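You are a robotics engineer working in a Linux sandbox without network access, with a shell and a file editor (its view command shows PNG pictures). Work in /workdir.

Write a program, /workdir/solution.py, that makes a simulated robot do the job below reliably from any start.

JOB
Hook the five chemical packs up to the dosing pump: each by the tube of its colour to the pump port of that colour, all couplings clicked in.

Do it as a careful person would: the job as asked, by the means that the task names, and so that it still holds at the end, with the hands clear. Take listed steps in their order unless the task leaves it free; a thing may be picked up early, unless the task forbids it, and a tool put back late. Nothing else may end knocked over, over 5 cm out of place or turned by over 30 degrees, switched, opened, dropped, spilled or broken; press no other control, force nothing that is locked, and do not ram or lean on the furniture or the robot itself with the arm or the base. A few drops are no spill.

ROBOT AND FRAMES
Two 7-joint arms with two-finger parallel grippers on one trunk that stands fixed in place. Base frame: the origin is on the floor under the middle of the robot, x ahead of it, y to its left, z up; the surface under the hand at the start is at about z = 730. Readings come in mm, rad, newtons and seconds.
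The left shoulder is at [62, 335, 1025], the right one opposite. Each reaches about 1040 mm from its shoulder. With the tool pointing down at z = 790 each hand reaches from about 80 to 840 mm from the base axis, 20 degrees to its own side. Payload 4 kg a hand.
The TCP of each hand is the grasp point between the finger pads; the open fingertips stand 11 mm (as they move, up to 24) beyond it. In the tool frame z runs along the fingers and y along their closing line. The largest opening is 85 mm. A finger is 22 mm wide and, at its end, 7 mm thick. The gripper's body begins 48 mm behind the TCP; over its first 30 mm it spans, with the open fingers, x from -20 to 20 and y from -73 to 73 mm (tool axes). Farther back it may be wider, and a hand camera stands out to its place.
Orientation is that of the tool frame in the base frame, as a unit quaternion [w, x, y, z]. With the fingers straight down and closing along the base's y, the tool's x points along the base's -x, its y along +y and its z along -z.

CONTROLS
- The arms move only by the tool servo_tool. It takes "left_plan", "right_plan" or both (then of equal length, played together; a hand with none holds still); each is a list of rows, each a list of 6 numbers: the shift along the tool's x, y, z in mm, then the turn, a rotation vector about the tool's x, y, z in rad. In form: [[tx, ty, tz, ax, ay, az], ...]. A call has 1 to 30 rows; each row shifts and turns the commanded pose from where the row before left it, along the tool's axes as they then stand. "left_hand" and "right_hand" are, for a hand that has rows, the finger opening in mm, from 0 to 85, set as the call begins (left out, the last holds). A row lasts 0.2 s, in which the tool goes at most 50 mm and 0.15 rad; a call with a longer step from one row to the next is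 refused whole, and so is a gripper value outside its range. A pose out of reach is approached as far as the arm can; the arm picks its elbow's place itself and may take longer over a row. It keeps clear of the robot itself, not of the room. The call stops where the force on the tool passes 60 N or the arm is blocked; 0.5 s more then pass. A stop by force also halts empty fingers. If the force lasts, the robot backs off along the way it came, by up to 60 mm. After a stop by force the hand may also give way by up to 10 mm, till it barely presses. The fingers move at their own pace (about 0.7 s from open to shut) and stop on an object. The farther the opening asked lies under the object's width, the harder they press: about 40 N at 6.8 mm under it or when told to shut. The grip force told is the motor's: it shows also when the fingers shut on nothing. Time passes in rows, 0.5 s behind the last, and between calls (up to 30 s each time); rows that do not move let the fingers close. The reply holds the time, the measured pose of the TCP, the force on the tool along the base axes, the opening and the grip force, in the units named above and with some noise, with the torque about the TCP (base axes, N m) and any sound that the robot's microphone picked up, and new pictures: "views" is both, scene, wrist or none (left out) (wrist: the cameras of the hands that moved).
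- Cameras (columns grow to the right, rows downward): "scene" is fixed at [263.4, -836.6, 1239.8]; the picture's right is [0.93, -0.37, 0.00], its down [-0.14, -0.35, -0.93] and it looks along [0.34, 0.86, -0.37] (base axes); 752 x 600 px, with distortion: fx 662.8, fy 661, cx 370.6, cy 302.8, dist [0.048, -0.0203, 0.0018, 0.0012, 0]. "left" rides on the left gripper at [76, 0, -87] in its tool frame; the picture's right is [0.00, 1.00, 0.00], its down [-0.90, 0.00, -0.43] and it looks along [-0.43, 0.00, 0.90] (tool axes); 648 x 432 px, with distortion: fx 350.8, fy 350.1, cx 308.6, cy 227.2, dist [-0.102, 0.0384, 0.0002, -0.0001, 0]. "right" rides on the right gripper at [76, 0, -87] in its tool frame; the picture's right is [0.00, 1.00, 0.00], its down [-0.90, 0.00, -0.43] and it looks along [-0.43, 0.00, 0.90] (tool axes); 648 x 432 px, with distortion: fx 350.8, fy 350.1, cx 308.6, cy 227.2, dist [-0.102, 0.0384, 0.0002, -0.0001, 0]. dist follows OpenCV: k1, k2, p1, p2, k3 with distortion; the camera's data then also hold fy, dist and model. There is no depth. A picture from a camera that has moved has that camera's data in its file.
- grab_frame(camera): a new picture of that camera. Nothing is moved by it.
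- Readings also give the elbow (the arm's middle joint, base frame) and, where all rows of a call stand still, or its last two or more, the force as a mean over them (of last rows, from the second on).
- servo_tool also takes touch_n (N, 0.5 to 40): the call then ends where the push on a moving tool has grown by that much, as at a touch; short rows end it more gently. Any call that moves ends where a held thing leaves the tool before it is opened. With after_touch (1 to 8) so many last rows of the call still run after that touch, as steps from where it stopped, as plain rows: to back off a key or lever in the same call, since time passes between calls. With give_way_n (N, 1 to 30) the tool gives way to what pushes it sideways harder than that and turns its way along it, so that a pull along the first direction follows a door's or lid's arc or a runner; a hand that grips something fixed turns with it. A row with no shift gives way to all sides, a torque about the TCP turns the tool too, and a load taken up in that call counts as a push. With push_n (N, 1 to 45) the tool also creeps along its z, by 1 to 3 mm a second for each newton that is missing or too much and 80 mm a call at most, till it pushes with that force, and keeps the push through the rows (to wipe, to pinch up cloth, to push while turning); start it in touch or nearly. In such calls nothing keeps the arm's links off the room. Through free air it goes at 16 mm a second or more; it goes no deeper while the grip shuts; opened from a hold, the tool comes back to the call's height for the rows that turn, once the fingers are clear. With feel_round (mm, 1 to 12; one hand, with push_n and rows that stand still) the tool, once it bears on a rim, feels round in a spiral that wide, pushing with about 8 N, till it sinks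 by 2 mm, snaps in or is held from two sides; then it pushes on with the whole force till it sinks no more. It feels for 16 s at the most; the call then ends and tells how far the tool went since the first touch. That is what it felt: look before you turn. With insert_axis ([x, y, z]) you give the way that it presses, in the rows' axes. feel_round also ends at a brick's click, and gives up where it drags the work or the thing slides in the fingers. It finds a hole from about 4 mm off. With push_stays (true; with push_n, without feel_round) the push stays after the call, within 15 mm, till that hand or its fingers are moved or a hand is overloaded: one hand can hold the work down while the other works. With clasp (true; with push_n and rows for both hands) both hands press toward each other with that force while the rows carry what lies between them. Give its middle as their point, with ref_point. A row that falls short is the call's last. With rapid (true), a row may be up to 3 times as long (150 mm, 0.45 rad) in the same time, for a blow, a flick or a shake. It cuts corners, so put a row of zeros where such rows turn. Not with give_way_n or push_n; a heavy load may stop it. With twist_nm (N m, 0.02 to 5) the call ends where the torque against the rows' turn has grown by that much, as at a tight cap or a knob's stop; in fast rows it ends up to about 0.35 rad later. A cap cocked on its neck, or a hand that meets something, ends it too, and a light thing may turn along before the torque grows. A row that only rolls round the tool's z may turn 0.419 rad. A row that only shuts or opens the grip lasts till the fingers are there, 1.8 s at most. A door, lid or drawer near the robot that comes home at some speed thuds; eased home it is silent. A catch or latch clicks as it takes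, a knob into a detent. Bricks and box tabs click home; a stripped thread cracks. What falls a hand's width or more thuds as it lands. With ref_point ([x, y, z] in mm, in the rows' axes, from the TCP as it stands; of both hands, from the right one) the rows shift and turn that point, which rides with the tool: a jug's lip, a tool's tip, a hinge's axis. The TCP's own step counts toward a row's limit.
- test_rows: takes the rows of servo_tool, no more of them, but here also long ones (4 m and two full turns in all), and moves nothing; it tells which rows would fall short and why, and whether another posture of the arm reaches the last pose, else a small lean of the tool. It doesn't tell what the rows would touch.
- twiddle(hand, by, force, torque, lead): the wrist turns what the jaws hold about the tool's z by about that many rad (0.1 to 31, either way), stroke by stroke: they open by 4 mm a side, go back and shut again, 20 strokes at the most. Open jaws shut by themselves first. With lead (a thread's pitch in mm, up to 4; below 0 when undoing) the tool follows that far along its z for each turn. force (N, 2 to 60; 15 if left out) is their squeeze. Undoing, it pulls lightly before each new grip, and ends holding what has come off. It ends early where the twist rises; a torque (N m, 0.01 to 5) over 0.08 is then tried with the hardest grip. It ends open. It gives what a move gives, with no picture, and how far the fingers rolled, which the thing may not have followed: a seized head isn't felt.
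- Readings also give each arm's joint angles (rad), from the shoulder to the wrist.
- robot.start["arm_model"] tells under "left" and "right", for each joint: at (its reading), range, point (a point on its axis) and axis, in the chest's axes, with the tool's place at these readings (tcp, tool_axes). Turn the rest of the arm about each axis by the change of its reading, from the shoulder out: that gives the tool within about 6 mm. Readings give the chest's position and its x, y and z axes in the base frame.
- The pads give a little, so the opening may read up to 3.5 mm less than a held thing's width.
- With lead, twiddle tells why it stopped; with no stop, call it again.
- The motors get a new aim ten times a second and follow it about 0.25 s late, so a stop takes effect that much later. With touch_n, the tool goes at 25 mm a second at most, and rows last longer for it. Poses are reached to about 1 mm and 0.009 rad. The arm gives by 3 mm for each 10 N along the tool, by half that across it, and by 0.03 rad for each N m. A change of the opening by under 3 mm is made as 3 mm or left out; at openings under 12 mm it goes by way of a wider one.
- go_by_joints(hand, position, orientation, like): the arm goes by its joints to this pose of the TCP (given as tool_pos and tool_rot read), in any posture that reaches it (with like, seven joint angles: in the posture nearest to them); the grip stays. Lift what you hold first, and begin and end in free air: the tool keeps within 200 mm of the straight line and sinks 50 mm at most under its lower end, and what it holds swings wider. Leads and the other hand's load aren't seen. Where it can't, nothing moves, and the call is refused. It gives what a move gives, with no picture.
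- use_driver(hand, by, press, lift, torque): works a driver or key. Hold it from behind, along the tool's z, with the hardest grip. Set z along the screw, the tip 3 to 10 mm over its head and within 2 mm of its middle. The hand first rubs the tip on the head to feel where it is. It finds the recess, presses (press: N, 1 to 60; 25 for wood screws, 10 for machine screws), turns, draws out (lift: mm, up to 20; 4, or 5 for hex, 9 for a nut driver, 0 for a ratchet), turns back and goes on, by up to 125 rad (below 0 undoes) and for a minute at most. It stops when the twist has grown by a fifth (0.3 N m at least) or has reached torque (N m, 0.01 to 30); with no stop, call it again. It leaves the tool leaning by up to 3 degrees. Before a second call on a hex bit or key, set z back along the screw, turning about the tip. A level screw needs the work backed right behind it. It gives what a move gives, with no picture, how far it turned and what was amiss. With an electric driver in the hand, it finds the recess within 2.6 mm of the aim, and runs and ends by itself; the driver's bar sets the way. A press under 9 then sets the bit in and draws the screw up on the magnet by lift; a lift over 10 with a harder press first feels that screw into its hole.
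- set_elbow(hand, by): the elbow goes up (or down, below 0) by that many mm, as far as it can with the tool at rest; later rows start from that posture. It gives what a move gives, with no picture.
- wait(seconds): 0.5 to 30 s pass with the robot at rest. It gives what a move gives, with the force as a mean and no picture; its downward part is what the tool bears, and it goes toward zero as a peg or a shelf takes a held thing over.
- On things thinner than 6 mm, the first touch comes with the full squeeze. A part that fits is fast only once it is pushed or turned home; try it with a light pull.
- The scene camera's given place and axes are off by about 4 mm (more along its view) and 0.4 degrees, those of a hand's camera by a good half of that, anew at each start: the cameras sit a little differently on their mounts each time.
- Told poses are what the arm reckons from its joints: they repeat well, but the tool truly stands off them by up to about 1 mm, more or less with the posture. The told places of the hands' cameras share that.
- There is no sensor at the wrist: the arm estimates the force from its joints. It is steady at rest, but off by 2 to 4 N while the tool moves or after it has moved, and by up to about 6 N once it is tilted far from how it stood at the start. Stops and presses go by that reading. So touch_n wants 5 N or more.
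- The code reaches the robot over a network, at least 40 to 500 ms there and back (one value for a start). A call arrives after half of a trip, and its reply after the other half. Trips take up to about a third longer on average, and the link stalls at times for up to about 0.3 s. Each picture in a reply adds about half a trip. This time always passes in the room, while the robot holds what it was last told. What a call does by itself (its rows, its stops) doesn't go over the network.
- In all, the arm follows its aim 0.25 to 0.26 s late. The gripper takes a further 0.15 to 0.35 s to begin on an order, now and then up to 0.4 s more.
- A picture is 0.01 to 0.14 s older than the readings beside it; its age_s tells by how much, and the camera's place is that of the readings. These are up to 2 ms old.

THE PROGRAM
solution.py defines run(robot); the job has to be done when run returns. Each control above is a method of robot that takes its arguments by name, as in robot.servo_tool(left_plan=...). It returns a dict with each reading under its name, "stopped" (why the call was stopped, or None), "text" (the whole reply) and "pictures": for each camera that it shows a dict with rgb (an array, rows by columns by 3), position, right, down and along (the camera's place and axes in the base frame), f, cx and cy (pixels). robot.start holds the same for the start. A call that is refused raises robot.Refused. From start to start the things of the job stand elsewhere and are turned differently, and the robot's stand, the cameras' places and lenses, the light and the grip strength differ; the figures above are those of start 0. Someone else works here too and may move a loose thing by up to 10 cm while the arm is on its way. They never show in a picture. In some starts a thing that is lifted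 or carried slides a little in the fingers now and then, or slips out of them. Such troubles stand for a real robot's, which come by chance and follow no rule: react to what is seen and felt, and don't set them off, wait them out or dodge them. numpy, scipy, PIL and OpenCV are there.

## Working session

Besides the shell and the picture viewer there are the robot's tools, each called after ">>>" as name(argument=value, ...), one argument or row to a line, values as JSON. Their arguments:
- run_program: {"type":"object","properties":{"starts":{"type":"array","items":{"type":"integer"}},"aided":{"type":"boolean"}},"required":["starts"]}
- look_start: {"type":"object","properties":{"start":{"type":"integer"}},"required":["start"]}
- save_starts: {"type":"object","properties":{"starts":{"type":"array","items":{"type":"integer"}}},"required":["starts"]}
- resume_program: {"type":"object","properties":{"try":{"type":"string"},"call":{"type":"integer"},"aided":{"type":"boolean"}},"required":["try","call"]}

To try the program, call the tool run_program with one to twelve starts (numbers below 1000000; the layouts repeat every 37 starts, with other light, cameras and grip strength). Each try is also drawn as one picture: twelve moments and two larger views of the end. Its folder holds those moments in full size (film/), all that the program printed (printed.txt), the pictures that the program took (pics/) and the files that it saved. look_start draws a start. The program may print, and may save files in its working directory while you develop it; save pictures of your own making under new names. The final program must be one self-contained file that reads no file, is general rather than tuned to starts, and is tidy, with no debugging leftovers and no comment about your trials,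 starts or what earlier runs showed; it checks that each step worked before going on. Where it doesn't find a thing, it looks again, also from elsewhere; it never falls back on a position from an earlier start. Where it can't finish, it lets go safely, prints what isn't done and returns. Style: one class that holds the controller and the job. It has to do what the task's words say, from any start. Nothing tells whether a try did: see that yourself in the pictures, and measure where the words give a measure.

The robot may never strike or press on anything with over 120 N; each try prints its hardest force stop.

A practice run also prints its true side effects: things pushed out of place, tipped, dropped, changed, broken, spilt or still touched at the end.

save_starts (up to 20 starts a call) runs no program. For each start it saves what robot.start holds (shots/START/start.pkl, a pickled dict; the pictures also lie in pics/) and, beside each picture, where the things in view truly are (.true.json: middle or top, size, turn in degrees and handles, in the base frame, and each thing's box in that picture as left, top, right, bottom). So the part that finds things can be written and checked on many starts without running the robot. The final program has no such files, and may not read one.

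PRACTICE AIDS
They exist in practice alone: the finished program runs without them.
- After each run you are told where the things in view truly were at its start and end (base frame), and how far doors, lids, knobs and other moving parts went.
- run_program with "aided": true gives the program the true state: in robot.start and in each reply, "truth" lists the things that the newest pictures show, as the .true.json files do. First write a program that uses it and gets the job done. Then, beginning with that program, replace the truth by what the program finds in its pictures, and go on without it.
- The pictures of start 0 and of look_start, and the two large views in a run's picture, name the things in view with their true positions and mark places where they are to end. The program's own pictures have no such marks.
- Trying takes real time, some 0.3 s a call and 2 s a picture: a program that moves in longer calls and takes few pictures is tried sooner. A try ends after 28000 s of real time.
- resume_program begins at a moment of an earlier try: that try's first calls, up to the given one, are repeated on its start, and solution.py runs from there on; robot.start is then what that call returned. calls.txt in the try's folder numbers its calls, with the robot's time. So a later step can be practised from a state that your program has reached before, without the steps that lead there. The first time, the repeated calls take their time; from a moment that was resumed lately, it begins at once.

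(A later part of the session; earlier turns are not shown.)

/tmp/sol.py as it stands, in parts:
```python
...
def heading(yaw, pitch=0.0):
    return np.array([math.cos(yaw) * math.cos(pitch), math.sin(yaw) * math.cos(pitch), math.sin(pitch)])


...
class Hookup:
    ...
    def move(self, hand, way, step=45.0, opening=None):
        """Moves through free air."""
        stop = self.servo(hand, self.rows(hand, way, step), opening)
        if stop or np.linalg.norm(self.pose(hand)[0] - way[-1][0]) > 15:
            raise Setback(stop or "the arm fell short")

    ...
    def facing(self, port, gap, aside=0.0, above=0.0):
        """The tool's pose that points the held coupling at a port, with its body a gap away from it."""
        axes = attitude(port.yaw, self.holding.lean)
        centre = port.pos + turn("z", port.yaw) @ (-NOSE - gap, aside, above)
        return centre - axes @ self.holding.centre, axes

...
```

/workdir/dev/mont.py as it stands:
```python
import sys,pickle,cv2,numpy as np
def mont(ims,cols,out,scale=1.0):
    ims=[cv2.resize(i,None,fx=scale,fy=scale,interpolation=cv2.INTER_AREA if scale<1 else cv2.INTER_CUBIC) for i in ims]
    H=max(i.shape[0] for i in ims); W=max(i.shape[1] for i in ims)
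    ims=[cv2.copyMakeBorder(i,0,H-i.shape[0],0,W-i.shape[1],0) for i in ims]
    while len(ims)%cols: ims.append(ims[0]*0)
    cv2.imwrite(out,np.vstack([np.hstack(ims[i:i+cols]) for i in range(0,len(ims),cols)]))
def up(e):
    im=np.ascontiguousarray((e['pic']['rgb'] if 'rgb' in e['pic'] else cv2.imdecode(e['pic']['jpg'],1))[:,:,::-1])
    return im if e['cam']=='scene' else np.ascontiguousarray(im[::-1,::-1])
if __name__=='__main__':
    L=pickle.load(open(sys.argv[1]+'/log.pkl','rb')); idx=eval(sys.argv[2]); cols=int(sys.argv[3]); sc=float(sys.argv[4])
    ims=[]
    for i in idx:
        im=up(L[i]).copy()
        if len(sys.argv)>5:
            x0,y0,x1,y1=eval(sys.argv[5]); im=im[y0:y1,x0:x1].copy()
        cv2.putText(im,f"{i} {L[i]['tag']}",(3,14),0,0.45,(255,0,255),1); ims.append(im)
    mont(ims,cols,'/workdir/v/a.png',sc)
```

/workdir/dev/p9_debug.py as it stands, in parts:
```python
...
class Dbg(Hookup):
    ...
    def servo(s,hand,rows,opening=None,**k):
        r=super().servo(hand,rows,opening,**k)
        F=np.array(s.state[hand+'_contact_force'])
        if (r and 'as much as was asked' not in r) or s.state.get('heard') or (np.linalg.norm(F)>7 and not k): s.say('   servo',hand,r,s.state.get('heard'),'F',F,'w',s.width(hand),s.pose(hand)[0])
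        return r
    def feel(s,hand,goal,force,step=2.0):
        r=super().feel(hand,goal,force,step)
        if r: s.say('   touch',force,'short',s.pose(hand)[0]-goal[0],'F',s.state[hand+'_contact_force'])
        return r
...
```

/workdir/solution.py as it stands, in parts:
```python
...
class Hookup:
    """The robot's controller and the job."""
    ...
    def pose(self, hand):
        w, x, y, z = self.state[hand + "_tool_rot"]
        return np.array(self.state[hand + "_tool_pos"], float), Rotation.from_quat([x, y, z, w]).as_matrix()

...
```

```bash
cd /workdir; sed -e 's/stopped in row [0-9]* ([a-z]* hand): the force on the tool changed by as much as was asked; the commanded pose now lies on the row.s line, as far along as the tool got//' runs/011_start3/printed.txt | cut -c1-190 | head -150
```

```text
[14s p0]   re-posed left
[37s p0]   re-posed right
[52s p5] mount left [-3.  -0.2 -2.2] [-2.3  2.5  0.7] 9
[69s p10] mount right [ 0.3 -0.2 -0.3] [-0.  -0.3  1. ] 10
[78s p12] loose r(609,40,-27) r(580,-17,-27) y(601,-297,-21) y(580,-356,-19) g(603,242,-22) g(627,301,-22) b(533,74,-25) b(560,132,-26) p(586,-182,-16) p(603,-121,-15) missing 10
[78s p12] ADV right ('purple', 'pack') [ 585.6 -182.1  737.5] cost 0.1 direct True real 94s
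[85s p13]   take w15.0 t24 yaw-16 o28.0 cost 0.1 [ 584.1 -180.4  737.6]
[95s p14]   held w14.8 lean 24.3 pitch 1.0 score 1.44 [ 586.2 -180.7  737.5] [-2.4 -0.  23.7]
[101s p16]   hole True [-0.   0.3  0. ] [ 685.2 -364.4  775. ] 1.6
[108s p16]    servo right  snap F [-1.7  1.  -2.3] w 14.8 [ 662.9 -365.9  794.6]
[108s p16]    touch 24.0 short [-38.4  -2.   -1. ] F [-1.7, 1.0, -2.3]
[118s p18] loose r(609,40,-26) r(580,-17,-27) y(601,-296,-21) y(580,-354,-14) g(603,243,-22) g(627,302,-22) b(560,132,-26) b(533,75,-25) p(604,-120,42) missing 9
[118s p18] ADV right ('purple', 'pump') [ 604.2 -119.6  737.5] cost 0.1 direct True real 166s
[125s p19]   take w15.0 t24 yaw42 o28.0 cost 0.1 [ 603.5 -119.7  737.6]
[135s p20]   held w14.8 lean 23.7 pitch 0.9 score 1.44 [ 604.3 -118.3  737.8] [-3.4  0.  22.8]
[142s p22]   hole True [0.  0.3 0. ] [ 671.  -105.5  775. ] -1.8
[148s p22]    servo right  snap F [ 1.2  1.7 -0.5] w 14.8 [ 648.1 -105.7  793.5]
[148s p22]    touch 24.0 short [-38.6   0.3  -1. ] F [1.2, 1.7, -0.5]
[158s p24] loose r(580,-17,-27) r(609,40,-27) y(601,-297,-21) y(579,-358,-23) g(603,242,-21) g(627,301,-22) b(560,132,-26) b(533,74,-25) missing 8
[158s p24] ADV left ('red', 'pack') [608.6  39.9 737.6] cost 0.1 direct True real 245s
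[164s p25]   take w15.0 t24 yaw-27 o28.0 cost 0.1 [607.6  40.3 737.7]
[174s p26]   held w14.8 lean 24.2 pitch 1.8 score 1.37 [609.2  39.3 737.7] [-2.4  0.  24.2]
[182s p28]   hole True [-0.  0.  0.] [687.4 360.2 775. ] 0.1
[189s p28]    servo left  snap F [-4.5  2.1  1.9] w 14.8 [665.2 360.4 794.9]
[189s p28]    touch 24.0 short [-38.1   0.2  -1.1] F [-4.5, 2.1, 1.9]
[198s p30] loose r(565,-1,-70) y(601,-297,-21) y(579,-358,-22) g(602,242,-22) g(627,301,-22) b(560,132,-26) b(542,91,-18) missing 7
[198s p30] ADV left ('red', 'pump') [564.6  -0.6 737.5] cost 0.2 direct True real 322s
[205s p31]   take w15.0 t24 yaw-71 o28.0 cost 0.2 [565.4   1.  737.7]
[216s p32]   held w14.8 lean 24.4 pitch -2.5 score 1.36 [564.3  -0.5 739.3] [-1.8  0.  23.5]
[224s p34]   hole True [-0.   0.1  0. ] [671.7  44.2 775. ] 1.5
[232s p34]    touch 24.0 short [-30.8  -0.1  -2. ] F [-1.8, 1.2, -2.5]
[242s p34]    touch 24.0 short [-30.6  -0.2  -2.8] F [-2.7, 2.1, -1.8]
[243s p34]    touch 7.0 short [21.   0.6  2.2] F [-1.6, 3.1, -1.4]
[251s p36] loose y(601,-297,-22) y(579,-358,-24) g(603,243,-22) g(627,302,-22) b(560,132,-26) b(542,94,-20) missing 6
[251s p36] ADV left ('green', 'pump') [602.6 242.9 737.5] cost 0.1 direct True real 437s
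[256s p37]   take w15.0 t24 yaw-22 o28.0 cost 0.1 [601.7 243.2 737.6]
[266s p38]   held w14.8 lean 23.9 pitch 0.9 score 1.44 [603.1 242.2 738.1] [-2.2  0.  23.3]
[274s p40]   hole True [-0.  -0.6  0. ] [ 677.  -154.4  775. ] -2.0
[282s p40]    servo left  snap F [-1.7  1.9 -0.1] w 14.8 [ 666.1 -157.5  795.3]
[282s p40]    touch 24.0 short [-27.4  -2.5  -0.1] F [-1.7, 1.9, -0.1]
[292s p42] loose y(601,-296,-22) y(579,-358,-23) g(583,185,54) b(557,125,-32) b(548,106,-6) missing 6
[292s p42] ADV left ('green', 'pack') [583.3 185.2 737.5] cost 0.2 direct True real 517s
[298s p43]   take w15.0 t24 yaw55 o28.0 cost 0.2 [583.6 183.3 737.5]
[308s p44]   held w14.8 lean 23.9 pitch -8.7 score 1.34 [582.5 184.4 740.9] [-1.  -0.  21.3]
[315s p46]   hole True [ 0.  -0.5  0. ] [687.4 170.3 775. ] 0.6
[321s p46]    touch 24.0 short [-47.8  -0.4  -1.2] F [-1.7, 2.4, -0.2]
[331s p46]    servo left  snap F [-2.8  2.7 -0.2] w 14.8 [667.3 170.3 793.8]
[331s p46]    touch 24.0 short [-38.5  -0.2  -3.3] F [-2.8, 2.7, -0.2]
[339s p48] loose y(601,-297,-22) y(579,-358,-24) b(556,126,-30) b(547,107,-9) missing 5
[339s p48] ADV right ('yellow', 'pack') [ 601.3 -296.7  737.6] cost 2.2 direct False real 607s
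[344s p49]   take w15.0 t24 yaw-21 o28.0 cost 2.1 [ 599.  -294.9  738.9]
[354s p50]   held w14.8 lean 24.0 pitch 2.7 score 1.35 [ 601.3 -295.1  738.1] [-2.7 -0.  23.7]
[370s p52] loose y(598,-197,4) y(578,-358,-24) b(557,126,-30) b(547,107,-10) missing 5
[370s p52] ADV left ('yellow', 'pack') [ 597.7 -197.   737.6] cost 0.0 direct True real 664s
[378s p53]   take w15.0 t24 yaw5 o28.0 cost 0.0 [ 599.9 -194.9  737.8]
[388s p54]   held w14.8 lean 23.9 pitch 2.2 score 1.37 [ 602.  -194.9  737.2] [-2.7  0.  24.9]
[397s p56]   hole True [ 0. -0.  0.] [688.5 265.4 775. ] 0.3
[404s p56]    servo left  snap F [-3.3  0.9  0. ] w 14.8 [665.6 265.3 795.5]
[404s p56]    touch 24.0 short [-38.3  -0.2  -1.1] F [-3.3, 0.9, 0.0]
[413s p58] loose y(548,-159,-79) b(557,126,-30) b(548,107,-10) missing 4
[413s p58] ADV right ('yellow', 'pump') [ 548.2 -158.5  737.5] cost 3.8 direct False real 767s
[418s p59]   take w15.0 t24 yaw-80 o24.0 cost 3.8 [ 547.8 -158.   742.7]
[431s p60]   held w15.2 lean 24.1 pitch -5.7 score 1.32 [ 548.5 -159.7  742.3] [-2.   0.  22.1]
[438s p62]   hole True [-0.   0.3  0. ] [683.8 -58.5 775. ] 1.5
[445s p62]    touch 24.0 short [-42.9   1.1  -1.7] F [-1.0, 1.9, -0.2]
[455s p62]    servo right  snap F [-3.6  1.6 -0.6] w 14.8 [667.1 -58.5 796.6]
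[455s p62]    touch 24.0 short [-33.9  -0.4  -0.7] F [-3.6, 1.6, -0.6]
[464s p64] loose b(557,126,-30) b(549,109,-2) missing 3
[464s p64] ADV right ('blue', 'pack') [549.3 108.6 737.5] cost 4.1 direct False real 920s
[472s p65]   take w6.0 t0 yaw-33 o19.0 cost 9.8 [472.9 173.2 734.5]
[480s p65]    touch 6.0 short [0.1 0.5 4. ] F [-0.1, -0.4, 1.1]
[483s p65]   held w4.8 lean -0.3 pitch 0.0 score 1.38 [554.3 124.6 737.6] [-95.3   0.   21.8]
[490s p65]    touch 6.0 short [0.2 0.9 9. ] F [0.5, 1.2, 1.2]
[499s p67] loose r(521,225,103) b(560,129,-4) b(564,144,-29) missing 3
[499s p67] ADV left ('red', 'pump') [520.6 225.5 737.5] cost 0.4 direct True real 1009s
[505s p68]   take w15.0 t0 yaw-74 o28.0 cost 3.3 [521.8 222.4 737.7]
[516s p68]   held w14.8 lean -0.3 pitch 0.2 score 1.48 [521.2 224.3 737.7] [ 0.3  0.  18.6]
[532s p70] loose r(521,272,75) b(560,128,-3) missing 3
[532s p70] ADV left ('red', 'pump') [521.2 272.3 737.5] cost 0.3 direct True real 1060s
[538s p71]   take w15.0 t24 yaw76 o28.0 cost 0.3 [521.4 269.9 737.8]
[550s p72]   held w14.8 lean 24.0 pitch -3.4 score 1.38 [521.1 271.6 739.4] [-2.5 -0.  22.2]
[570s p77]   hole True [-0.  -1.3  0. ] [686.9  42.8 775. ] -0.0
[577s p77]    servo left  snap F [-2.1  1.2 -0.1] w 14.8 [663.7  43.4 794.2]
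[577s p77]    touch 24.0 short [-39.9   0.6  -0.1] F [-2.1, 1.2, -0.1]
[586s p79] loose b(565,144,-22) b(560,128,-5) missing 2
[586s p79] ADV right ('blue', 'pack') [559.7 128.  737.5] cost 4.0 direct False real 1208s
[592s p80]   take w6.0 t0 yaw-14 o15.0 cost 8.4 [475.2 142.6 734.5]
[599s p80]    touch 6.0 short [0.6 0.6 5.4] F [-2.1, -1.8, 1.6]
Trying again: the fingers do not hold what they should
[613s p82] loose b(565,144,-21) missing 2
[613s p82] ADV right ('blue', 'pump') [565.3 144.3 737.5] cost 3.6 direct False real 1253s
[620s p83]   take w6.0 t0 yaw-21 o19.0 cost 3.7 [494.  172.7 734.5]
[630s p83]   held w5.2 lean -0.0 pitch -0.1 score 1.31 [563.1 144.  737.6] [-75.3  -0.   17.3]
[646s p85] loose b(608,51,3) b(567,147,11) missing 2
[646s p85] ADV right ('blue', 'pack') [607.8  50.7 737.5] cost 0.0 direct True real 1323s
[652s p86]   take w6.0 t0 yaw3 o19.0 cost 3.2 [564.2  50.  734.5]
[662s p86]   held w4.4 lean 0.0 pitch -0.1 score 1.42 [609.2  52.3 737.6] [-44.6  -0.   17.6]
[668s p86]    touch 6.0 short [0.7 0.2 4.6] F [-1.6, -0.2, 0.2]
[678s p88] loose b(591,5,-3) b(566,155,19) missing 2
[678s p88] ADV right ('blue', 'pack') [590.8   5.2 737.6] cost 0.0 direct True real 1397s
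[685s p89]   take w15.0 t24 yaw-5 o28.0 cost 0.0 [587.    3.6 737.8]
[694s p90]   held w14.8 lean 23.8 pitch -0.5 score 1.43 [588.6   4.1 738.1] [-2.8  0.  23.7]
[702s p92]   hole True [ 0.  -0.3  0. ] [ 684.9 -269.5  775. ] 1.9
[709s p92]    servo right  snap F [-2.5  1.4 -1.6] w 14.8 [ 662.5 -270.9  794.8]
[709s p92]    touch 24.0 short [-38.3  -2.   -0.7] F [-2.5, 1.4, -1.6]
[718s p94] loose b(509,155,71) missing 1
[718s p94] ADV right ('blue', 'pump') [509.5 155.1 737.5] cost 4.0 direct False real 1477s
[725s p95]   take w6.0 t0 yaw75 o19.0 cost 4.9 [490.   91.9 734.5]
[735s p95]   held w4.8 lean 0.1 pitch 0.2 score 1.41 [507.2 154.2 737.6] [-64.5   0.   17.5]
[743s p95]    touch 6.0 short [ 0.2 -0.1  8.4] F [0.0, 1.9, -0.8]
[753s p97] loose b(574,134,39) missing 1
[753s p97] ADV right ('blue', 'pump') [574.2 133.9 737.5] cost 1.6 direct True real 1561s
[760s p98]   take w15.0 t24 yaw44 o28.0 cost 1.7 [568.6 110.2 750.8]
[770s p99]   held w15.5 lean 23.7 pitch 7.0 score 1.43 [568.7 115.5 758.7] [-6.4 -0.  24.9]
[784s p103]   hole True [0.  0.3 0. ] [686.3  -7.2 775. ] -2.2
[791s p103]    touch 24.0 short [-45.5   2.1  -2.9] F [-4.3, -0.1, -2.8]
[800s p103]    touch 24.0 short [-42.6   2.   -2. ] F [-3.3, 1.0, -3.8]
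[809s p103]    touch 24.0 short [-44.3   2.7  -5.5] F [-0.4, 1.1, -2.4]
[818s p103]    touch 24.0 short [-43.2   2.9  -3.3] F [-1.7, 0.8, -1.5]
[827s p103]    touch 24.0 short [-40.2   2.2  -4.2] F [-2.2, 0.9, -1.2]
[836s p103]    touch 6.0 short [-2.6  0.4  8.5] F [-2.3, 1.7, 1.3]
Trying again: the coupling does not go in
[846s p105] loose b(598,84,41) missing 1
[846s p105] ADV right ('blue', 'pump') [598.2  84.4 737.5] cost 0.1 direct True real 1820s
[854s p107]   take w6.0 t0 yaw-15 o19.0 cost 8.7 [570.9  94.3 734.5]
[863s p107]   held w4.1 lean 22.8 pitch -22.9 score 1.03 [602.8  64.3 737.5] [-37.5  -0.   18.8]
[868s p107]    servo right None pop F [ 0.1  0.1 -1.5] w 4.1 [535.5 -34.1 790. ]
[870s p107]    touch 6.0 short [-0.4  0.2  4.6] F [-1.0, 0.1, -1.3]
[877s p107]    servo right None thud F [-1.9  0.8 -1.9] w 85.1 [ 519.  -295.4 1048.6]
[880s p109] loose r(444,75,114) b(584,-5,25) missing 2
[880s p109] ADV left ('red', 'pump') [444.3  74.7 737.5] cost 4.7 direct False real 1892s
[887s p110]   take w6.0 t0 yaw-56 o19.0 cost 4.5 [481.  -23.8 734.5]
[897s p110]   held w5.2 lean -0.4 pitch 0.1 score 1.45 [444.3  74.2 737.6] [101.9   0.   18.3]
[904s p110]    touch 6.0 short [ 2.2 -2.7  6.5] F [0.5, -1.4, 0.5]
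[915s p112] loose r(480,126,88) missing 2
[915s p112] ADV left ('red', 'pump') [480.4 126.1 737.5] cost 0.3 direct True real 1965s
[922s p113]   take w15.0 t24 yaw90 o28.0 cost 0.3 [481.7 124.6 737.7]
[933s p114]   held w15.2 lean 24.0 pitch -7.3 score 1.31 [480.3 126.1 741.1] [-2.4 -0.  21.9]
[954s p119]   hole True [-0.  -0.5  0. ] [647.3  75.9 775. ] -2.3
[964s p119]    touch 24.0 short [-13.4   1.2  -1. ] F [-2.1, 1.5, 0.1]
[976s p119]    touch 24.0 short [-13.1   0.8  -2.5] F [-3.0, 0.7, 1.2]
[988s p119]    touch 24.0 short [-16.5   1.2   0.7] F [-3.1, 2.9, 2.1]
[989s p119]    touch 7.0 short [22.  -0.7 -0.3] F [-2.0, 1.4, 0.3]
[998s p121] loose r(631,102,9) b(633,-59,22) missing 2
[998s p121] ADV left ('red', 'pump') [630.8 102.3 737.5] cost 0.0 direct True real 2156s
[1004s p122]   take w15.0 t24 yaw7 o28.0 cost 0.0 [630.4 102.4 738. ]
[1014s p123]   held w15.9 lean 28.2 pitch -16.5 score 1.19 [629.9 102.4 741.5] [-2.3 -0.  21.2]
[1021s p125]   hole True [-0.1 -0.6  0. ] [680.3  75.3 775. ] -11.1
[1028s p125]    touch 24.0 short [-40.1   7.5  -2. ] F [-2.7, 1.4, -0.8]
[1036s p125]    touch 24.0 short [-45.    8.6  -0.4] F [-2.5, 0.8, -0.2]
```

View /workdir/runs/011_start3/film.png

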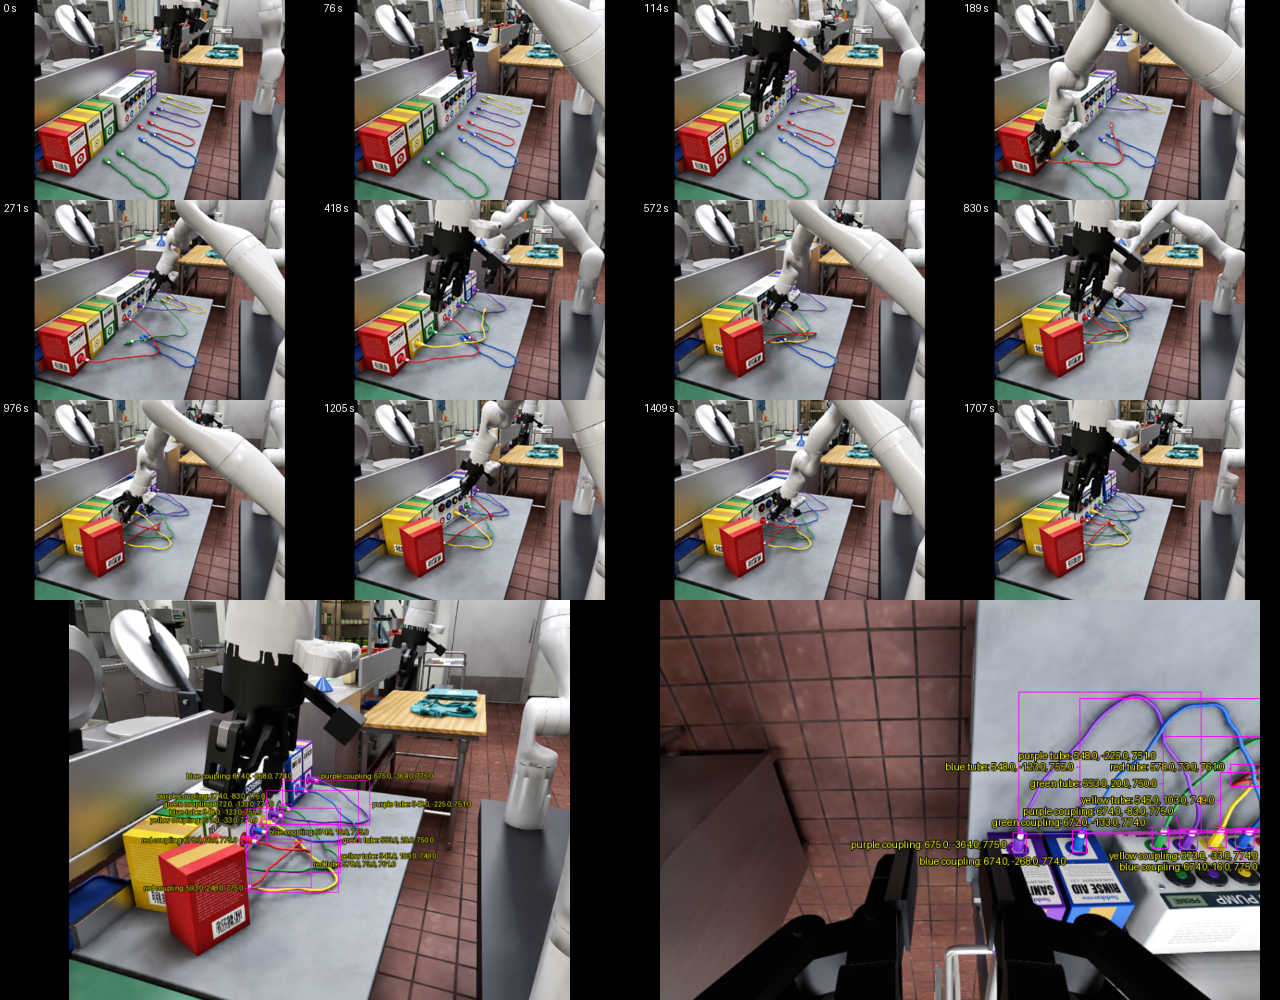

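```bash
cd /workdir && python3 - <<'E'
import pickle
L=pickle.load(open('runs/011_start3/log.pkl','rb'))
print([i for i,e in enumerate(L) if e['tag']=='survey' and e['cam']=='left'][:20])
E
python3 dev/mont.py runs/011_start3 "[10,28,34,40,46,57,63,66,77]" 3 0.95 "(140,130,648,432)"
```

```text
[10, 17, 23, 28, 34, 40, 46, 51, 56, 63, 66, 68, 77, 81, 84, 87, 93, 96, 104, 108]
```

View /workdir/v/a.png

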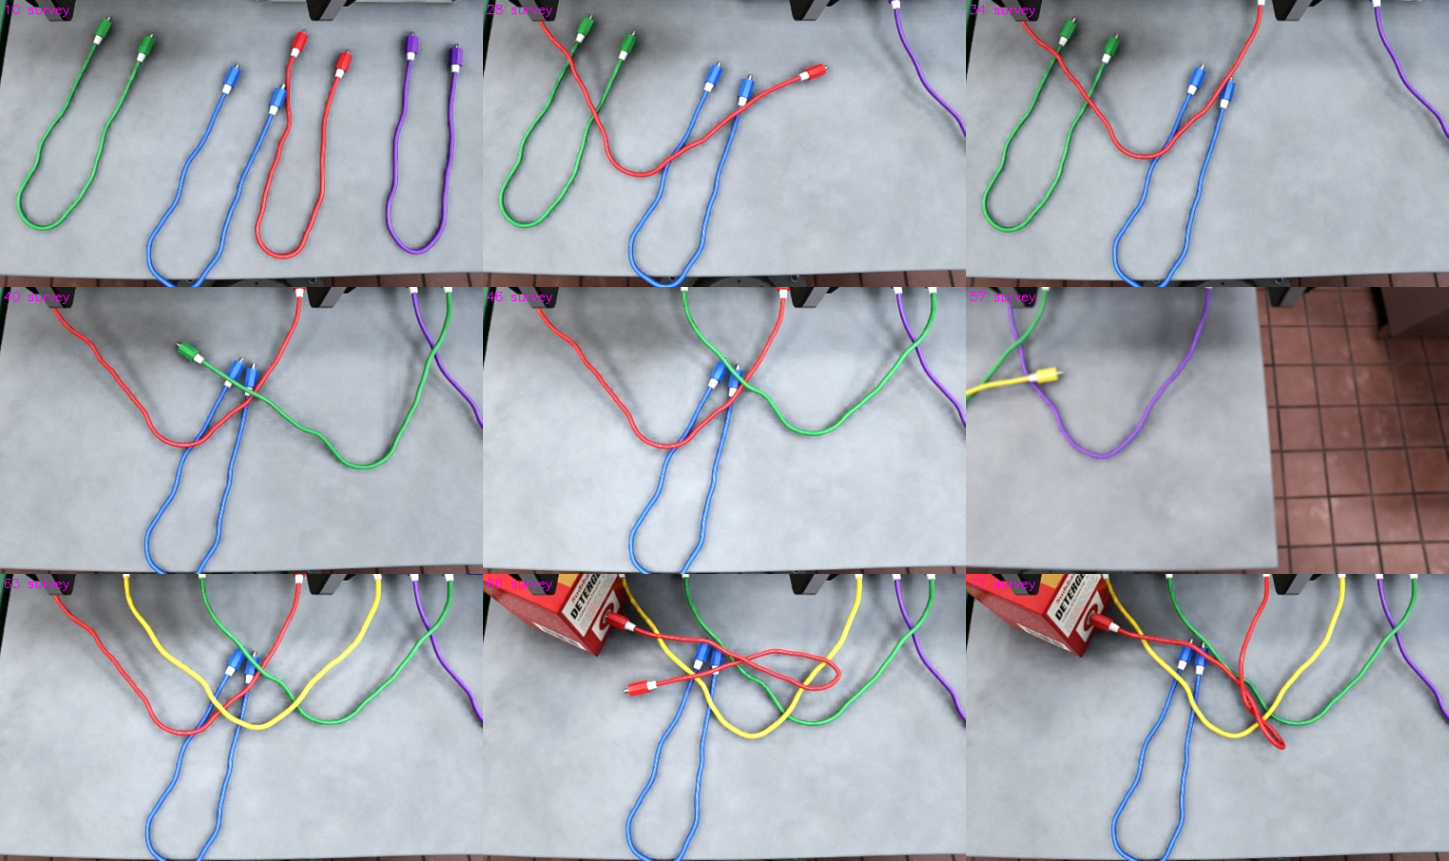

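```bash
cd /workdir && cat > dev/inhand.py <<'E'
import sys,pickle; sys.path.insert(0,'/workdir')
from solution import *
L=pickle.load(open(sys.argv[1]+'/log.pkl','rb'))
def things(e): 
    t=e['truth']; return t['things'] if isinstance(t,dict) else t
for i,e in enumerate(L[:int(sys.argv[2])]):
    h=e['hold']
    if not h or e['tag']!='line_up' or (i+1<len(L) and L[i+1]['tag']=='line_up'): continue
    j=Hookup(Record(start=e['st'])); p,R=j.pose(e['cam']); c=p+R@h['centre']
    T=[t for t in things(e) if 'coupling' in t['name']]
    t=min(T,key=lambda t:np.linalg.norm(t['centre']-c))
    print(i,h['key'],'err',t['centre']-c,'yaw',t.get('yaw'),'tilt',t.get('tilt'),t.get('foot_top_z'),'est pitch',round(math.degrees(h['coupling']['pitch']),1), {k:v for k,v in t.items() if k not in('name','centre','size','yaw','tilt','foot_top_z','box')})
print([t for t in things(L[34]) if 'red coup' in t['name'] or 'pump' in t['name']])
print([t for t in things(L[29]) if 'pump' in t['name']])
E
python3 dev/inhand.py runs/011_start3 200; python3 dev/mont.py runs/011_start3 "[15,21,33,45,61,102,118,124]" 4 2.2 "(265,70,415,230)"
```

```text
15 ('purple', 'pack') err [ 0.2 -0.   0.5] yaw 91.0 tilt 88 [767.0, 783.0] est pitch 1.0 {}
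21 ('purple', 'pump') err [0.5 0.6 0.4] yaw 88.0 tilt 89 [767.0, 783.0] est pitch 0.9 {}
27 ('red', 'pack') err [-2.7 -0.1 -0.2] yaw 90.0 tilt 88 [767.0, 784.0] est pitch 1.8 {}
33 ('red', 'pump') err [-0.1 -0.7 -0.9] yaw 91.0 tilt 90 [767.0, 782.0] est pitch -2.5 {}
39 ('green', 'pump') err [-3.2 -0.2  0.4] yaw 88.0 tilt 89 [768.0, 783.0] est pitch 0.9 {}
45 ('green', 'pack') err [-1.2 -0.3 -1. ] yaw 90.0 tilt 90 [766.0, 782.0] est pitch -8.7 {}
55 ('yellow', 'pack') err [-3.8 -0.3 -0.2] yaw 90.0 tilt 88 [767.0, 784.0] est pitch 2.2 {}
61 ('yellow', 'pump') err [-2.3  0.6 -3.1] yaw 92.0 tilt 86 [763.0, 782.0] est pitch -5.7 {}
76 ('red', 'pump') err [-0.1 -0.5 -0.1] yaw 90.0 tilt 89 [766.0, 782.0] est pitch -3.4 {}
91 ('blue', 'pack') err [-0.1  0.8 -0.6] yaw -88.0 tilt 90 [767.0, 782.0] est pitch -0.5 {}
102 ('blue', 'pump') err [-1.3  0.1 -0.6] yaw -94.0 tilt 102 [761.0, 787.0] est pitch 7.0 {}
118 ('red', 'pump') err [ 0.7 -0.1 -1.3] yaw 87.0 tilt 89 [765.0, 782.0] est pitch -7.3 {}
124 ('red', 'pump') err [-2.6  0.6 -1.1] yaw 78.0 tilt 87 [763.0, 784.0] est pitch -16.5 {}
130 ('red', 'pump') err [-0.6  0.4 -1.2] yaw 81.0 tilt 88 [764.0, 783.0] est pitch -18.7 {}
143 ('red', 'pump') err [-1.4  0.1 -1.6] yaw 81.0 tilt 89 [765.0, 781.0] est pitch -12.1 {}
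158 ('blue', 'pump') err [-2.5 -0.1 -0.5] yaw -103.0 tilt 87 [877.0, 894.0] est pitch -11.2 {}
168 ('blue', 'pump') err [-1.9  0.5 -1.4] yaw -102.0 tilt 89 [875.0, 894.0] est pitch -8.1 {}
174 ('blue', 'pump') err [-4.3  0.1 -2.6] yaw -102.0 tilt 92 [764.0, 782.0] est pitch -18.4 {}
183 ('purple', 'pump') err [ 0.6  0.3 -0.9] yaw 76.0 tilt 89 [766.0, 782.0] est pitch -0.5 {}
192 ('blue', 'pump') err [-4.6 -0.8 -1.3] yaw -91.0 tilt 89 [767.0, 783.0] est pitch -7.9 {}
198 ('purple', 'pump') err [-0.3  0.4 -0.3] yaw 86.0 tilt 89 [767.0, 783.0] est pitch -1.8 {}
[{'name': 'red coupling', 'centre': [674.0, 360.0, 775.0], 'size': [15.0, 15.0, 44.0], 'yaw': 91.0, 'tilt': 91, 'foot_top_z': [767.0, 783.0]}, {'name': 'red coupling', 'centre': [667.0, 47.0, 773.0], 'size': [15.0, 15.0, 44.0], 'yaw': 83.0, 'tilt': 95, 'foot_top_z': [763.0, 783.0]}]
[]
```

View /workdir/v/a.png

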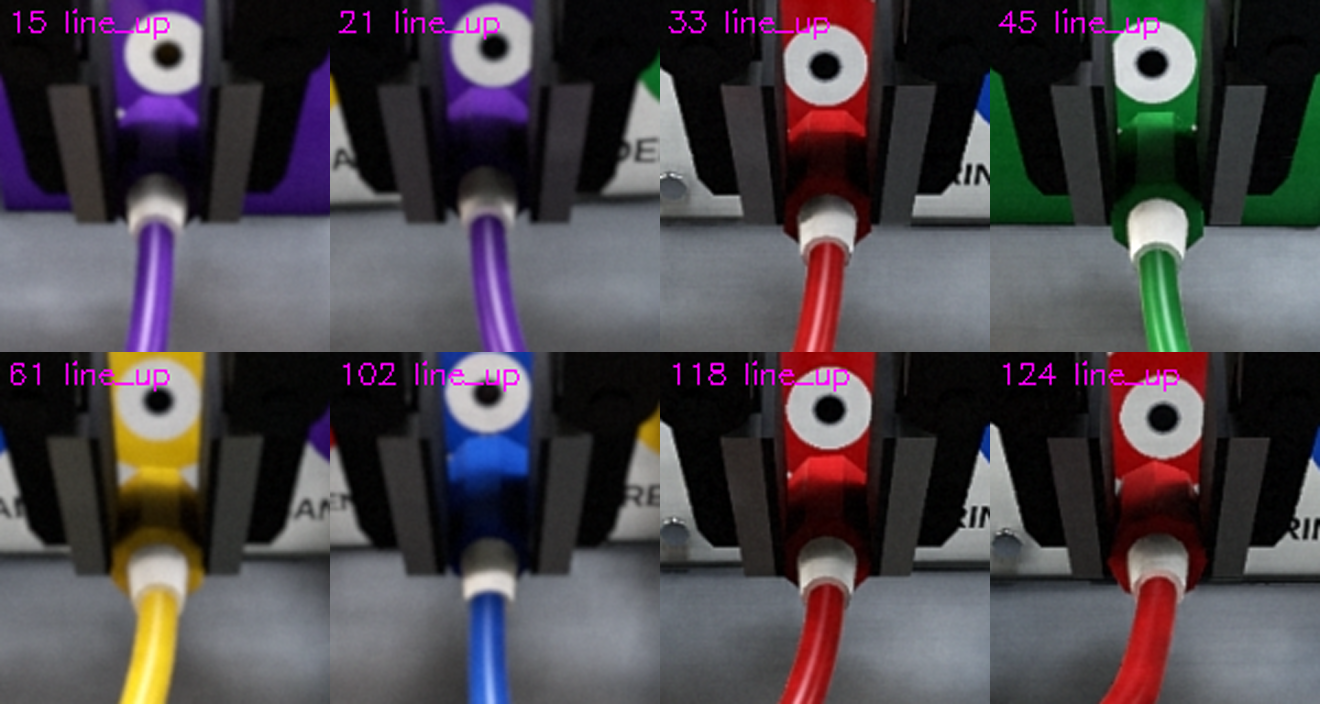

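```bash
cd /workdir && awk '$2>221 && $2<228' runs/011_start3/calls.txt; awk '$2>313 && $2<318' runs/011_start3/calls.txt; awk '$2>459 && $2<466' runs/011_start3/calls.txt
cat > dev/x_common.py <<'E'

def restore(robot, run, idx):
    L=pickle.load(open(f'/workdir/runs/{run}/log.pkl','rb')); e=L[idx]
    j=Dbg(robot); j.state=robot.wait(seconds=0.5); j.mount=e['mount']; j.ports=e['ports']; j.plugged=e['plugged']
    if e['hold']:
        j.holding=Record(**e['hold']); j.holding.coupling=Record(**j.holding.coupling)
    return j
def where(j,hand,name):
    t=j.robot.grab_frame(camera=hand)['truth']; t=t['things'] if isinstance(t,dict) else t
    p=j.pose(hand)[0]; t=min([a for a in t if name in a['name']],key=lambda a:np.linalg.norm(a['centre']-p)); return t['centre'],t['yaw'],t['tilt']
E
cat > dev/x1.py <<'E'
def run(robot):
    j=restore(robot,'011_start3',33); hand='left'; key=('red','pump'); port=j.ports[key]
    for _ in range(2): j.move(hand,[j.facing(port,16)],10)
    j.move(hand,[j.facing(port,10)],10)
    n=heading(port.yaw); p0=j.pose(hand)[0]
    for k in range(16):
        R=j.pose(hand)[1]
        j.servo(hand,[[*(2*n@R).tolist(),0,0,0],[0]*6,[0]*6])
        print(10-2*(k+1),j.pose(hand)[0]-p0,j.state.get('left_mean force'),j.state['left_moment'],j.state.get('heard'))
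        if 'snap' in j.heard: break
    print(where(j,hand,'red coup'))
E
cat /tmp/sol.py dev/p9_debug.py dev/x_common.py dev/x1.py > solution.py
```

```text
103 221.2 s grab_frame
104 223.8 s servo_tool
105 224.0 s grab_frame
106 225.6 s servo_tool
107 226.6 s servo_tool
151 315.2 s servo_tool
152 315.4 s grab_frame
153 317.0 s servo_tool
225 460.8 s servo_tool
226 461.2 s grab_frame
227 464.4 s servo_tool
228 464.6 s grab_frame
```

>>> resume_program(
  try="runs/011_start3",
  call=105,
  aided=true,
)

```text
start 3: the program ran to its end; ended at 252 s after 21 calls; force stops 0; side effects: cf red tube b is still touched; picture: runs/012_start3/film.png
truly, at the start (base frame, mm): red tube middle [455.0, 53.0, 733.0]; red coupling middle [607.0, 39.0, 737.0], turned 63.0 degrees; red coupling middle [578.0, -18.0, 737.0], turned 63.0 degrees; yellow tube middle [455.0, -276.0, 733.0]; yellow coupling middle [602.0, -295.0, 737.0], turned 70.0 degrees; yellow coupling middle [581.0, -355.0, 737.0], turned 70.0 degrees; green tube middle [479.0, 328.0, 733.0]; green coupling middle [625.0, 302.0, 737.0], turned 67.0 degrees; green coupling middle [601.0, 243.0, 737.0], turned 67.0 degrees; blue tube middle [414.0, 165.0, 733.0]; blue coupling middle [558.0, 132.0, 737.0], turned 65.0 degrees; blue coupling middle [531.0, 74.0, 737.0], turned 65.0 degrees; purple tube middle [455.0, -110.0, 733.0]; purple coupling middle [603.0, -119.0, 737.0], turned 74.0 degrees; purple coupling middle [586.0, -181.0, 737.0], turned 74.0 degrees; delimer pack middle [742.0, 170.0, 810.0], turned -90.0 degrees
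truly, at the end (base frame, mm): red tube middle [551.0, 196.0, 753.0]; red coupling middle [674.0, 360.0, 775.0], turned 91.0 degrees; red coupling middle [668.0, 45.0, 773.0], turned 92.0 degrees; yellow tube middle [455.0, -276.0, 733.0]; yellow coupling middle [602.0, -295.0, 737.0], turned 70.0 degrees; yellow coupling middle [581.0, -355.0, 737.0], turned 70.0 degrees; green tube middle [479.0, 328.0, 733.0]; green coupling middle [625.0, 302.0, 737.0], turned 67.0 degrees; green coupling middle [601.0, 243.0, 737.0], turned 67.0 degrees; blue tube middle [416.0, 167.0, 733.0]; blue coupling middle [558.0, 132.0, 737.0], turned 65.0 degrees; blue coupling middle [541.0, 94.0, 737.0], turned 72.0 degrees; purple tube middle [539.0, -238.0, 753.0]; purple coupling middle [665.0, -104.0, 774.0], turned 89.0 degrees; purple coupling middle [675.0, -365.0, 775.0], turned 90.0 degrees; dosing pump middle [732.0, -57.0, 815.0], turned -93.0 degrees
8 [ 0.6 -0.4  0.1] [-5.01, 3.77, 0.49] [-0.33, -0.23, -0.13] None
[232s p0]    servo left None None F [-6.9  4.   0.8] w 14.8 [638.8  43.5 795.4]
6 [ 1.5 -0.2 -0.1] [-6.88, 4.0, 0.76] [-0.34, -0.21, -0.13] None
[233s p0]    servo left None None F [-9.4  4.3  1.5] w 14.8 [639.4  43.4 795.6]
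4 [ 2.1 -0.3  0.1] [-9.35, 4.53, 1.72] [-0.34, -0.14, -0.12] None
[235s p0]    servo left None None F [-11.3   5.    1.7] w 14.8 [640.8  43.4 795.5]
2 [ 3.5 -0.3  0. ] [-12.01, 5.15, 1.9] [-0.29, -0.12, -0.13] None
[236s p0]    servo left None None F [-13.4   5.6   2.2] w 14.8 [641.5  43.3 795.5]
0 [ 4.2 -0.4  0. ] [-13.24, 5.51, 2.36] [-0.25, -0.06, -0.11] None
[238s p0]    servo left None None F [-14.6   5.5   2.5] w 14.8 [642.9  43.6 794.9]
-2 [ 5.6 -0.1 -0.6] [-14.24, 5.41, 2.17] [-0.24, -0.05, -0.13] None
[239s p0]    servo left None None F [-14.6   4.9   2. ] w 14.8 [644.4  43.7 794.5]
-4 [ 7.1  0.  -1. ] [-14.55, 4.92, 2.07] [-0.29, -0.11, -0.12] None
[240s p0]    servo left None None F [-14.5   5.4   1. ] w 14.8 [646.9  44.1 794.1]
-6 [ 9.6  0.4 -1.4] [-14.36, 5.3, 0.97] [-0.25, -0.12, -0.03] None
[242s p0]    servo left None None F [-14.    5.1   1.3] w 14.8 [648.7  44.5 793.9]
-8 [11.4  0.8 -1.6] [-14.06, 5.04, 1.03] [-0.24, -0.09, -0.01] None
[243s p0]    servo left None None F [-7.3  3.4  0.4] w 14.8 [654.2  44.7 793.8]
-10 [16.9  1.  -1.7] [-7.57, 3.5, 0.39] [-0.19, -0.08, 0.01] None
[245s p0]    servo left None None F [-7.5  3.9  0.6] w 14.8 [656.6  44.9 793.8]
-12 [19.3  1.2 -1.7] [-7.51, 3.71, 0.39] [-0.15, -0.07, 0.05] None
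[246s p0]    servo left None None F [-10.    4.4   1.4] w 14.8 [656.8  44.9 793.9]
-14 [19.5  1.2 -1.6] [-9.96, 4.14, 1.22] [-0.21, -0.09, 0.04] None
[248s p0]    servo left None None F [-14.1   5.3   2.6] w 14.8 [656.9  44.8 794. ]
-16 [19.6  1.1 -1.5] [-14.18, 5.22, 2.62] [-0.16, -0.06, 0.09] None
[249s p0]    servo left None None F [-17.4   5.2   3.5] w 14.8 [657.   44.8 794.1]
-18 [19.7  1.1 -1.4] [-17.34, 5.37, 3.53] [-0.11, -0.04, 0.11] None
[250s p0]    servo left None None F [-21.3   6.3   4.7] w 14.8 [657.1  44.7 794. ]
-20 [19.8  1.  -1.5] [-21.18, 6.51, 4.87] [-0.09, 0.03, 0.13] None
[252s p0]    servo left None None F [-22.9   6.6   5.3] w 14.8 [657.   44.7 794.3]
-22 [19.7  1.  -1.2] [-22.85, 6.75, 5.28] [-0.07, 0.08, 0.14] None
([668.0, 45.0, 773.0], 92.0, 95)
```

```bash
cd /workdir && cat > dev/x1.py <<'E'
def run(robot):
    j=restore(robot,'011_start3',33); hand='left'; key=('red','pump'); port=j.ports[key]
    for _ in range(2): j.move(hand,[j.facing(port,16)],10)
    j.move(hand,[j.facing(port,11)],10)
    n=heading(port.yaw); p0=j.pose(hand)[0]; print(p0,where(j,hand,'red coup'))
    for k in range(2):
        R=j.pose(hand)[1]
        j.servo(hand,[[0]*6]*2,push_n=28,feel_round=4,insert_axis=(n@R).tolist())
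        print(j.state['time_s'],j.pose(hand)[0]-p0,j.state['text'][:700])
        print(where(j,hand,'red coup'))
        if 'snap' in j.heard: break
E
cat /tmp/sol.py dev/p9_debug.py dev/x_common.py dev/x1.py > solution.py
```

```text
(no output)
```

>>> resume_program(
  try="runs/011_start3",
  call=105,
  aided=true,
)

```text
start 3: the program ran to its end; ended at 235 s after 7 calls; force stops 0; side effects: cf red tube b is still touched; picture: runs/013_start3/film.png
truly, at the start (base frame, mm): red tube middle [455.0, 53.0, 733.0]; red coupling middle [607.0, 39.0, 737.0], turned 63.0 degrees; red coupling middle [578.0, -18.0, 737.0], turned 63.0 degrees; yellow tube middle [455.0, -276.0, 733.0]; yellow coupling middle [602.0, -295.0, 737.0], turned 70.0 degrees; yellow coupling middle [581.0, -355.0, 737.0], turned 70.0 degrees; green tube middle [479.0, 328.0, 733.0]; green coupling middle [625.0, 302.0, 737.0], turned 67.0 degrees; green coupling middle [601.0, 243.0, 737.0], turned 67.0 degrees; blue tube middle [414.0, 165.0, 733.0]; blue coupling middle [558.0, 132.0, 737.0], turned 65.0 degrees; blue coupling middle [531.0, 74.0, 737.0], turned 65.0 degrees; purple tube middle [455.0, -110.0, 733.0]; purple coupling middle [603.0, -119.0, 737.0], turned 74.0 degrees; purple coupling middle [586.0, -181.0, 737.0], turned 74.0 degrees; delimer pack middle [742.0, 170.0, 810.0], turned -90.0 degrees
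truly, at the end (base frame, mm): red tube middle [553.0, 195.0, 754.0]; red coupling middle [674.0, 360.0, 775.0], turned 91.0 degrees; red coupling middle [673.0, 45.0, 774.0], turned 90.0 degrees; yellow tube middle [455.0, -276.0, 733.0]; yellow coupling middle [602.0, -295.0, 737.0], turned 70.0 degrees; yellow coupling middle [581.0, -355.0, 737.0], turned 70.0 degrees; green tube middle [479.0, 328.0, 733.0]; green coupling middle [625.0, 302.0, 737.0], turned 67.0 degrees; green coupling middle [601.0, 243.0, 737.0], turned 67.0 degrees; blue tube middle [416.0, 167.0, 733.0]; blue coupling middle [558.0, 132.0, 737.0], turned 65.0 degrees; blue coupling middle [541.0, 94.0, 737.0], turned 72.0 degrees; purple tube middle [540.0, -237.0, 753.0]; purple coupling middle [667.0, -105.0, 774.0], turned 89.0 degrees; purple coupling middle [675.0, -365.0, 775.0], turned 90.0 degrees; dosing pump middle [734.0, -57.0, 815.0], turned -92.0 degrees
[636.5  43.4 795.4] ([649.0, 43.0, 774.0], 92.0, 92)
[234s p0]    servo left stopped in row 2 (left hand): it sank and bears again, or is held from two sides; the commanded pose is now the measured one snap F [-1.3  2.3 -0.1] w 14.8 [663.3  45.2 795.8]
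234.2 [26.8  1.8  0.4] time_s: 234.2
left_tool_pos: [663.3, 45.2, 795.8]
left_tool_rot: [0.174, 0.0, 0.985, 0.003]
left_contact_force: [-1.3, 2.3, -0.1]
left_mean force: [-12.37, 3.44, 2.11]
left_moment: [-0.12, -0.22, -0.23]
left_gripper_width: 14.8
left_gripper_force: 36.5
left_joint angles: [0.195, 1.014, -0.656, 1.339, -2.089, -0.85, -1.211]
left_elbow: [410.0, 268.0, 1250.1]
right_tool_pos: [431.5, -479.0, 1078.1]
right_tool_rot: [0.086, 0.0, 0.996, 0.003]
right_contact_force: [-0.1, 0.8, 0.2]
right_mean force: [-0.42, 0.52, -0.66]
right_moment: [-0.13, 0.13, -0.07]
right_gripper_width: 85.1
right_gripper_force: 0.0
right_joint angles: [-1.449, 0.353, -1.361, 1.634, -2.808, -1.269, 0.058]
right_elbow: [67.0, 
([673.0, 45.0, 774.0], 90.0, 92)
```

```bash
cd /workdir && cat > dev/x1.py <<'E'
def run(robot):
    j=restore(robot,'011_start3',45); hand='left'; key=('green','pack'); port=j.ports[key]
    n=heading(port.yaw)
    for off,fr in (((0,0),0),((0,1),0),((0,2),0),((0,3),0),((0,4),0),((1.5,2),0),((-1.5,2),0),((0,0),4),((0,-2),5),((3,-1),5),((-3,4),5),((0,5.5),5)):
        j.move(hand,[j.facing(port,13,*off)],10); j.move(hand,[j.facing(port,11,*off)],10)
        p0=j.pose(hand)[0]; R=j.pose(hand)[1]; t=j.state['time_s']
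        if fr: Hookup.servo(j,hand,[[0]*6]*2,push_n=11,feel_round=fr,insert_axis=(n@R).tolist())
        else: Hookup.feel(j,hand,j.facing(port,0,*off),8.0)
        print(off,fr,round(j.state['time_s']-t),p0,j.pose(hand)[0]-p0,(j.state['stopped'] or '')[28:110],j.heard)
        if 'snap' in j.heard: break
        p,R=j.pose(hand); j.move(hand,[(p-10*n,R)],5)
    print(where(j,hand,'green coup'))
E
cat /tmp/sol.py dev/p9_debug.py dev/x_common.py dev/x1.py > solution.py
```

```text
(no output)
```

>>> resume_program(
  try="runs/011_start3",
  call=152,
  aided=true,
)

```text
start 3: the program ran to its end; ended at 460 s after 50 calls; force stops 0; side effects: cf green tube a is still touched; picture: runs/014_start3/film.png
truly, at the start (base frame, mm): red tube middle [455.0, 53.0, 733.0]; red coupling middle [607.0, 39.0, 737.0], turned 63.0 degrees; red coupling middle [578.0, -18.0, 737.0], turned 63.0 degrees; yellow tube middle [455.0, -276.0, 733.0]; yellow coupling middle [602.0, -295.0, 737.0], turned 70.0 degrees; yellow coupling middle [581.0, -355.0, 737.0], turned 70.0 degrees; green tube middle [479.0, 328.0, 733.0]; green coupling middle [625.0, 302.0, 737.0], turned 67.0 degrees; green coupling middle [601.0, 243.0, 737.0], turned 67.0 degrees; blue tube middle [414.0, 165.0, 733.0]; blue coupling middle [558.0, 132.0, 737.0], turned 65.0 degrees; blue coupling middle [531.0, 74.0, 737.0], turned 65.0 degrees; purple tube middle [455.0, -110.0, 733.0]; purple coupling middle [603.0, -119.0, 737.0], turned 74.0 degrees; purple coupling middle [586.0, -181.0, 737.0], turned 74.0 degrees; delimer pack middle [742.0, 170.0, 810.0], turned -90.0 degrees
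truly, at the end (base frame, mm): red tube middle [549.0, 197.0, 753.0]; red coupling middle [674.0, 360.0, 775.0], turned 91.0 degrees; red coupling middle [665.0, 43.0, 773.0], turned 86.0 degrees; yellow tube middle [455.0, -276.0, 733.0]; yellow coupling middle [602.0, -295.0, 737.0], turned 70.0 degrees; yellow coupling middle [581.0, -355.0, 737.0], turned 70.0 degrees; green tube middle [558.0, 9.0, 779.0]; green coupling middle [667.0, 170.0, 790.0], turned 91.0 degrees; green coupling middle [674.0, -158.0, 775.0], turned 88.0 degrees; blue tube middle [417.0, 168.0, 733.0]; blue coupling middle [555.0, 125.0, 737.0], turned 60.0 degrees; blue coupling middle [545.0, 105.0, 737.0], turned 77.0 degrees; purple tube middle [542.0, -240.0, 753.0]; purple coupling middle [673.0, -109.0, 774.0], turned 93.0 degrees; purple coupling middle [675.0, -365.0, 775.0], turned 90.0 degrees; delimer pack middle [743.0, 171.0, 810.0], turned -90.0 degrees
(0, 0) 0 2 [655.1 171.3 793.5] [ 1.5 -1.   1.4] : the force on the tool changed by as much as was asked; the commanded pose now li 
(0, 1) 0 2 [655.  169.9 795.5] [ 3.1  0.5 -0.2] : the force on the tool changed by as much as was asked; the commanded pose now li 
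(0, 2) 0 2 [655.4 169.9 797. ] [ 3.2  0.4 -0.9] : the force on the tool changed by as much as was asked; the commanded pose now li 
(0, 3) 0 2 [654.8 170.5 796.3] [4.1 0.  0.4] : the force on the tool changed by as much as was asked; the commanded pose now li 
(0, 4) 0 2 [654.8 169.7 798.2] [ 4.5  0.6 -0.7] : the force on the tool changed by as much as was asked; the commanded pose now li 
(1.5, 2) 0 2 [655.3 172.  796.6] [ 3.7 -1.4  0.2] : the force on the tool changed by as much as was asked; the commanded pose now li 
(-1.5, 2) 0 2 [655.1 169.  796.6] [4.  1.1 0.4] : the force on the tool changed by as much as was asked; the commanded pose now li 
(0, 0) 4 17 [655.5 169.9 793.6] [7.1 0.8 3.9]  
[376s p0]    servo left None None F [ 3.   0.9 -9.3] w 14.8 [660.8 168.2 801.1]
(0, -2) 5 14 [654.4 170.5 791.9] [ 6.  -0.1  9.1] : it sank and bears again, or is held from two sides; the commanded pose is now th 
(3, -1) 5 18 [655.2 173.8 793.6] [ 8.4 -5.6 10.4]  
(-3, 4) 5 18 [654.4 167.7 797.7] [11.2 -1.5 -5.2]  
(0, 5.5) 5 18 [655.  170.2 799. ] [13.   4.7  8.8]  
([667.0, 170.0, 790.0], 91.0, 49)
```

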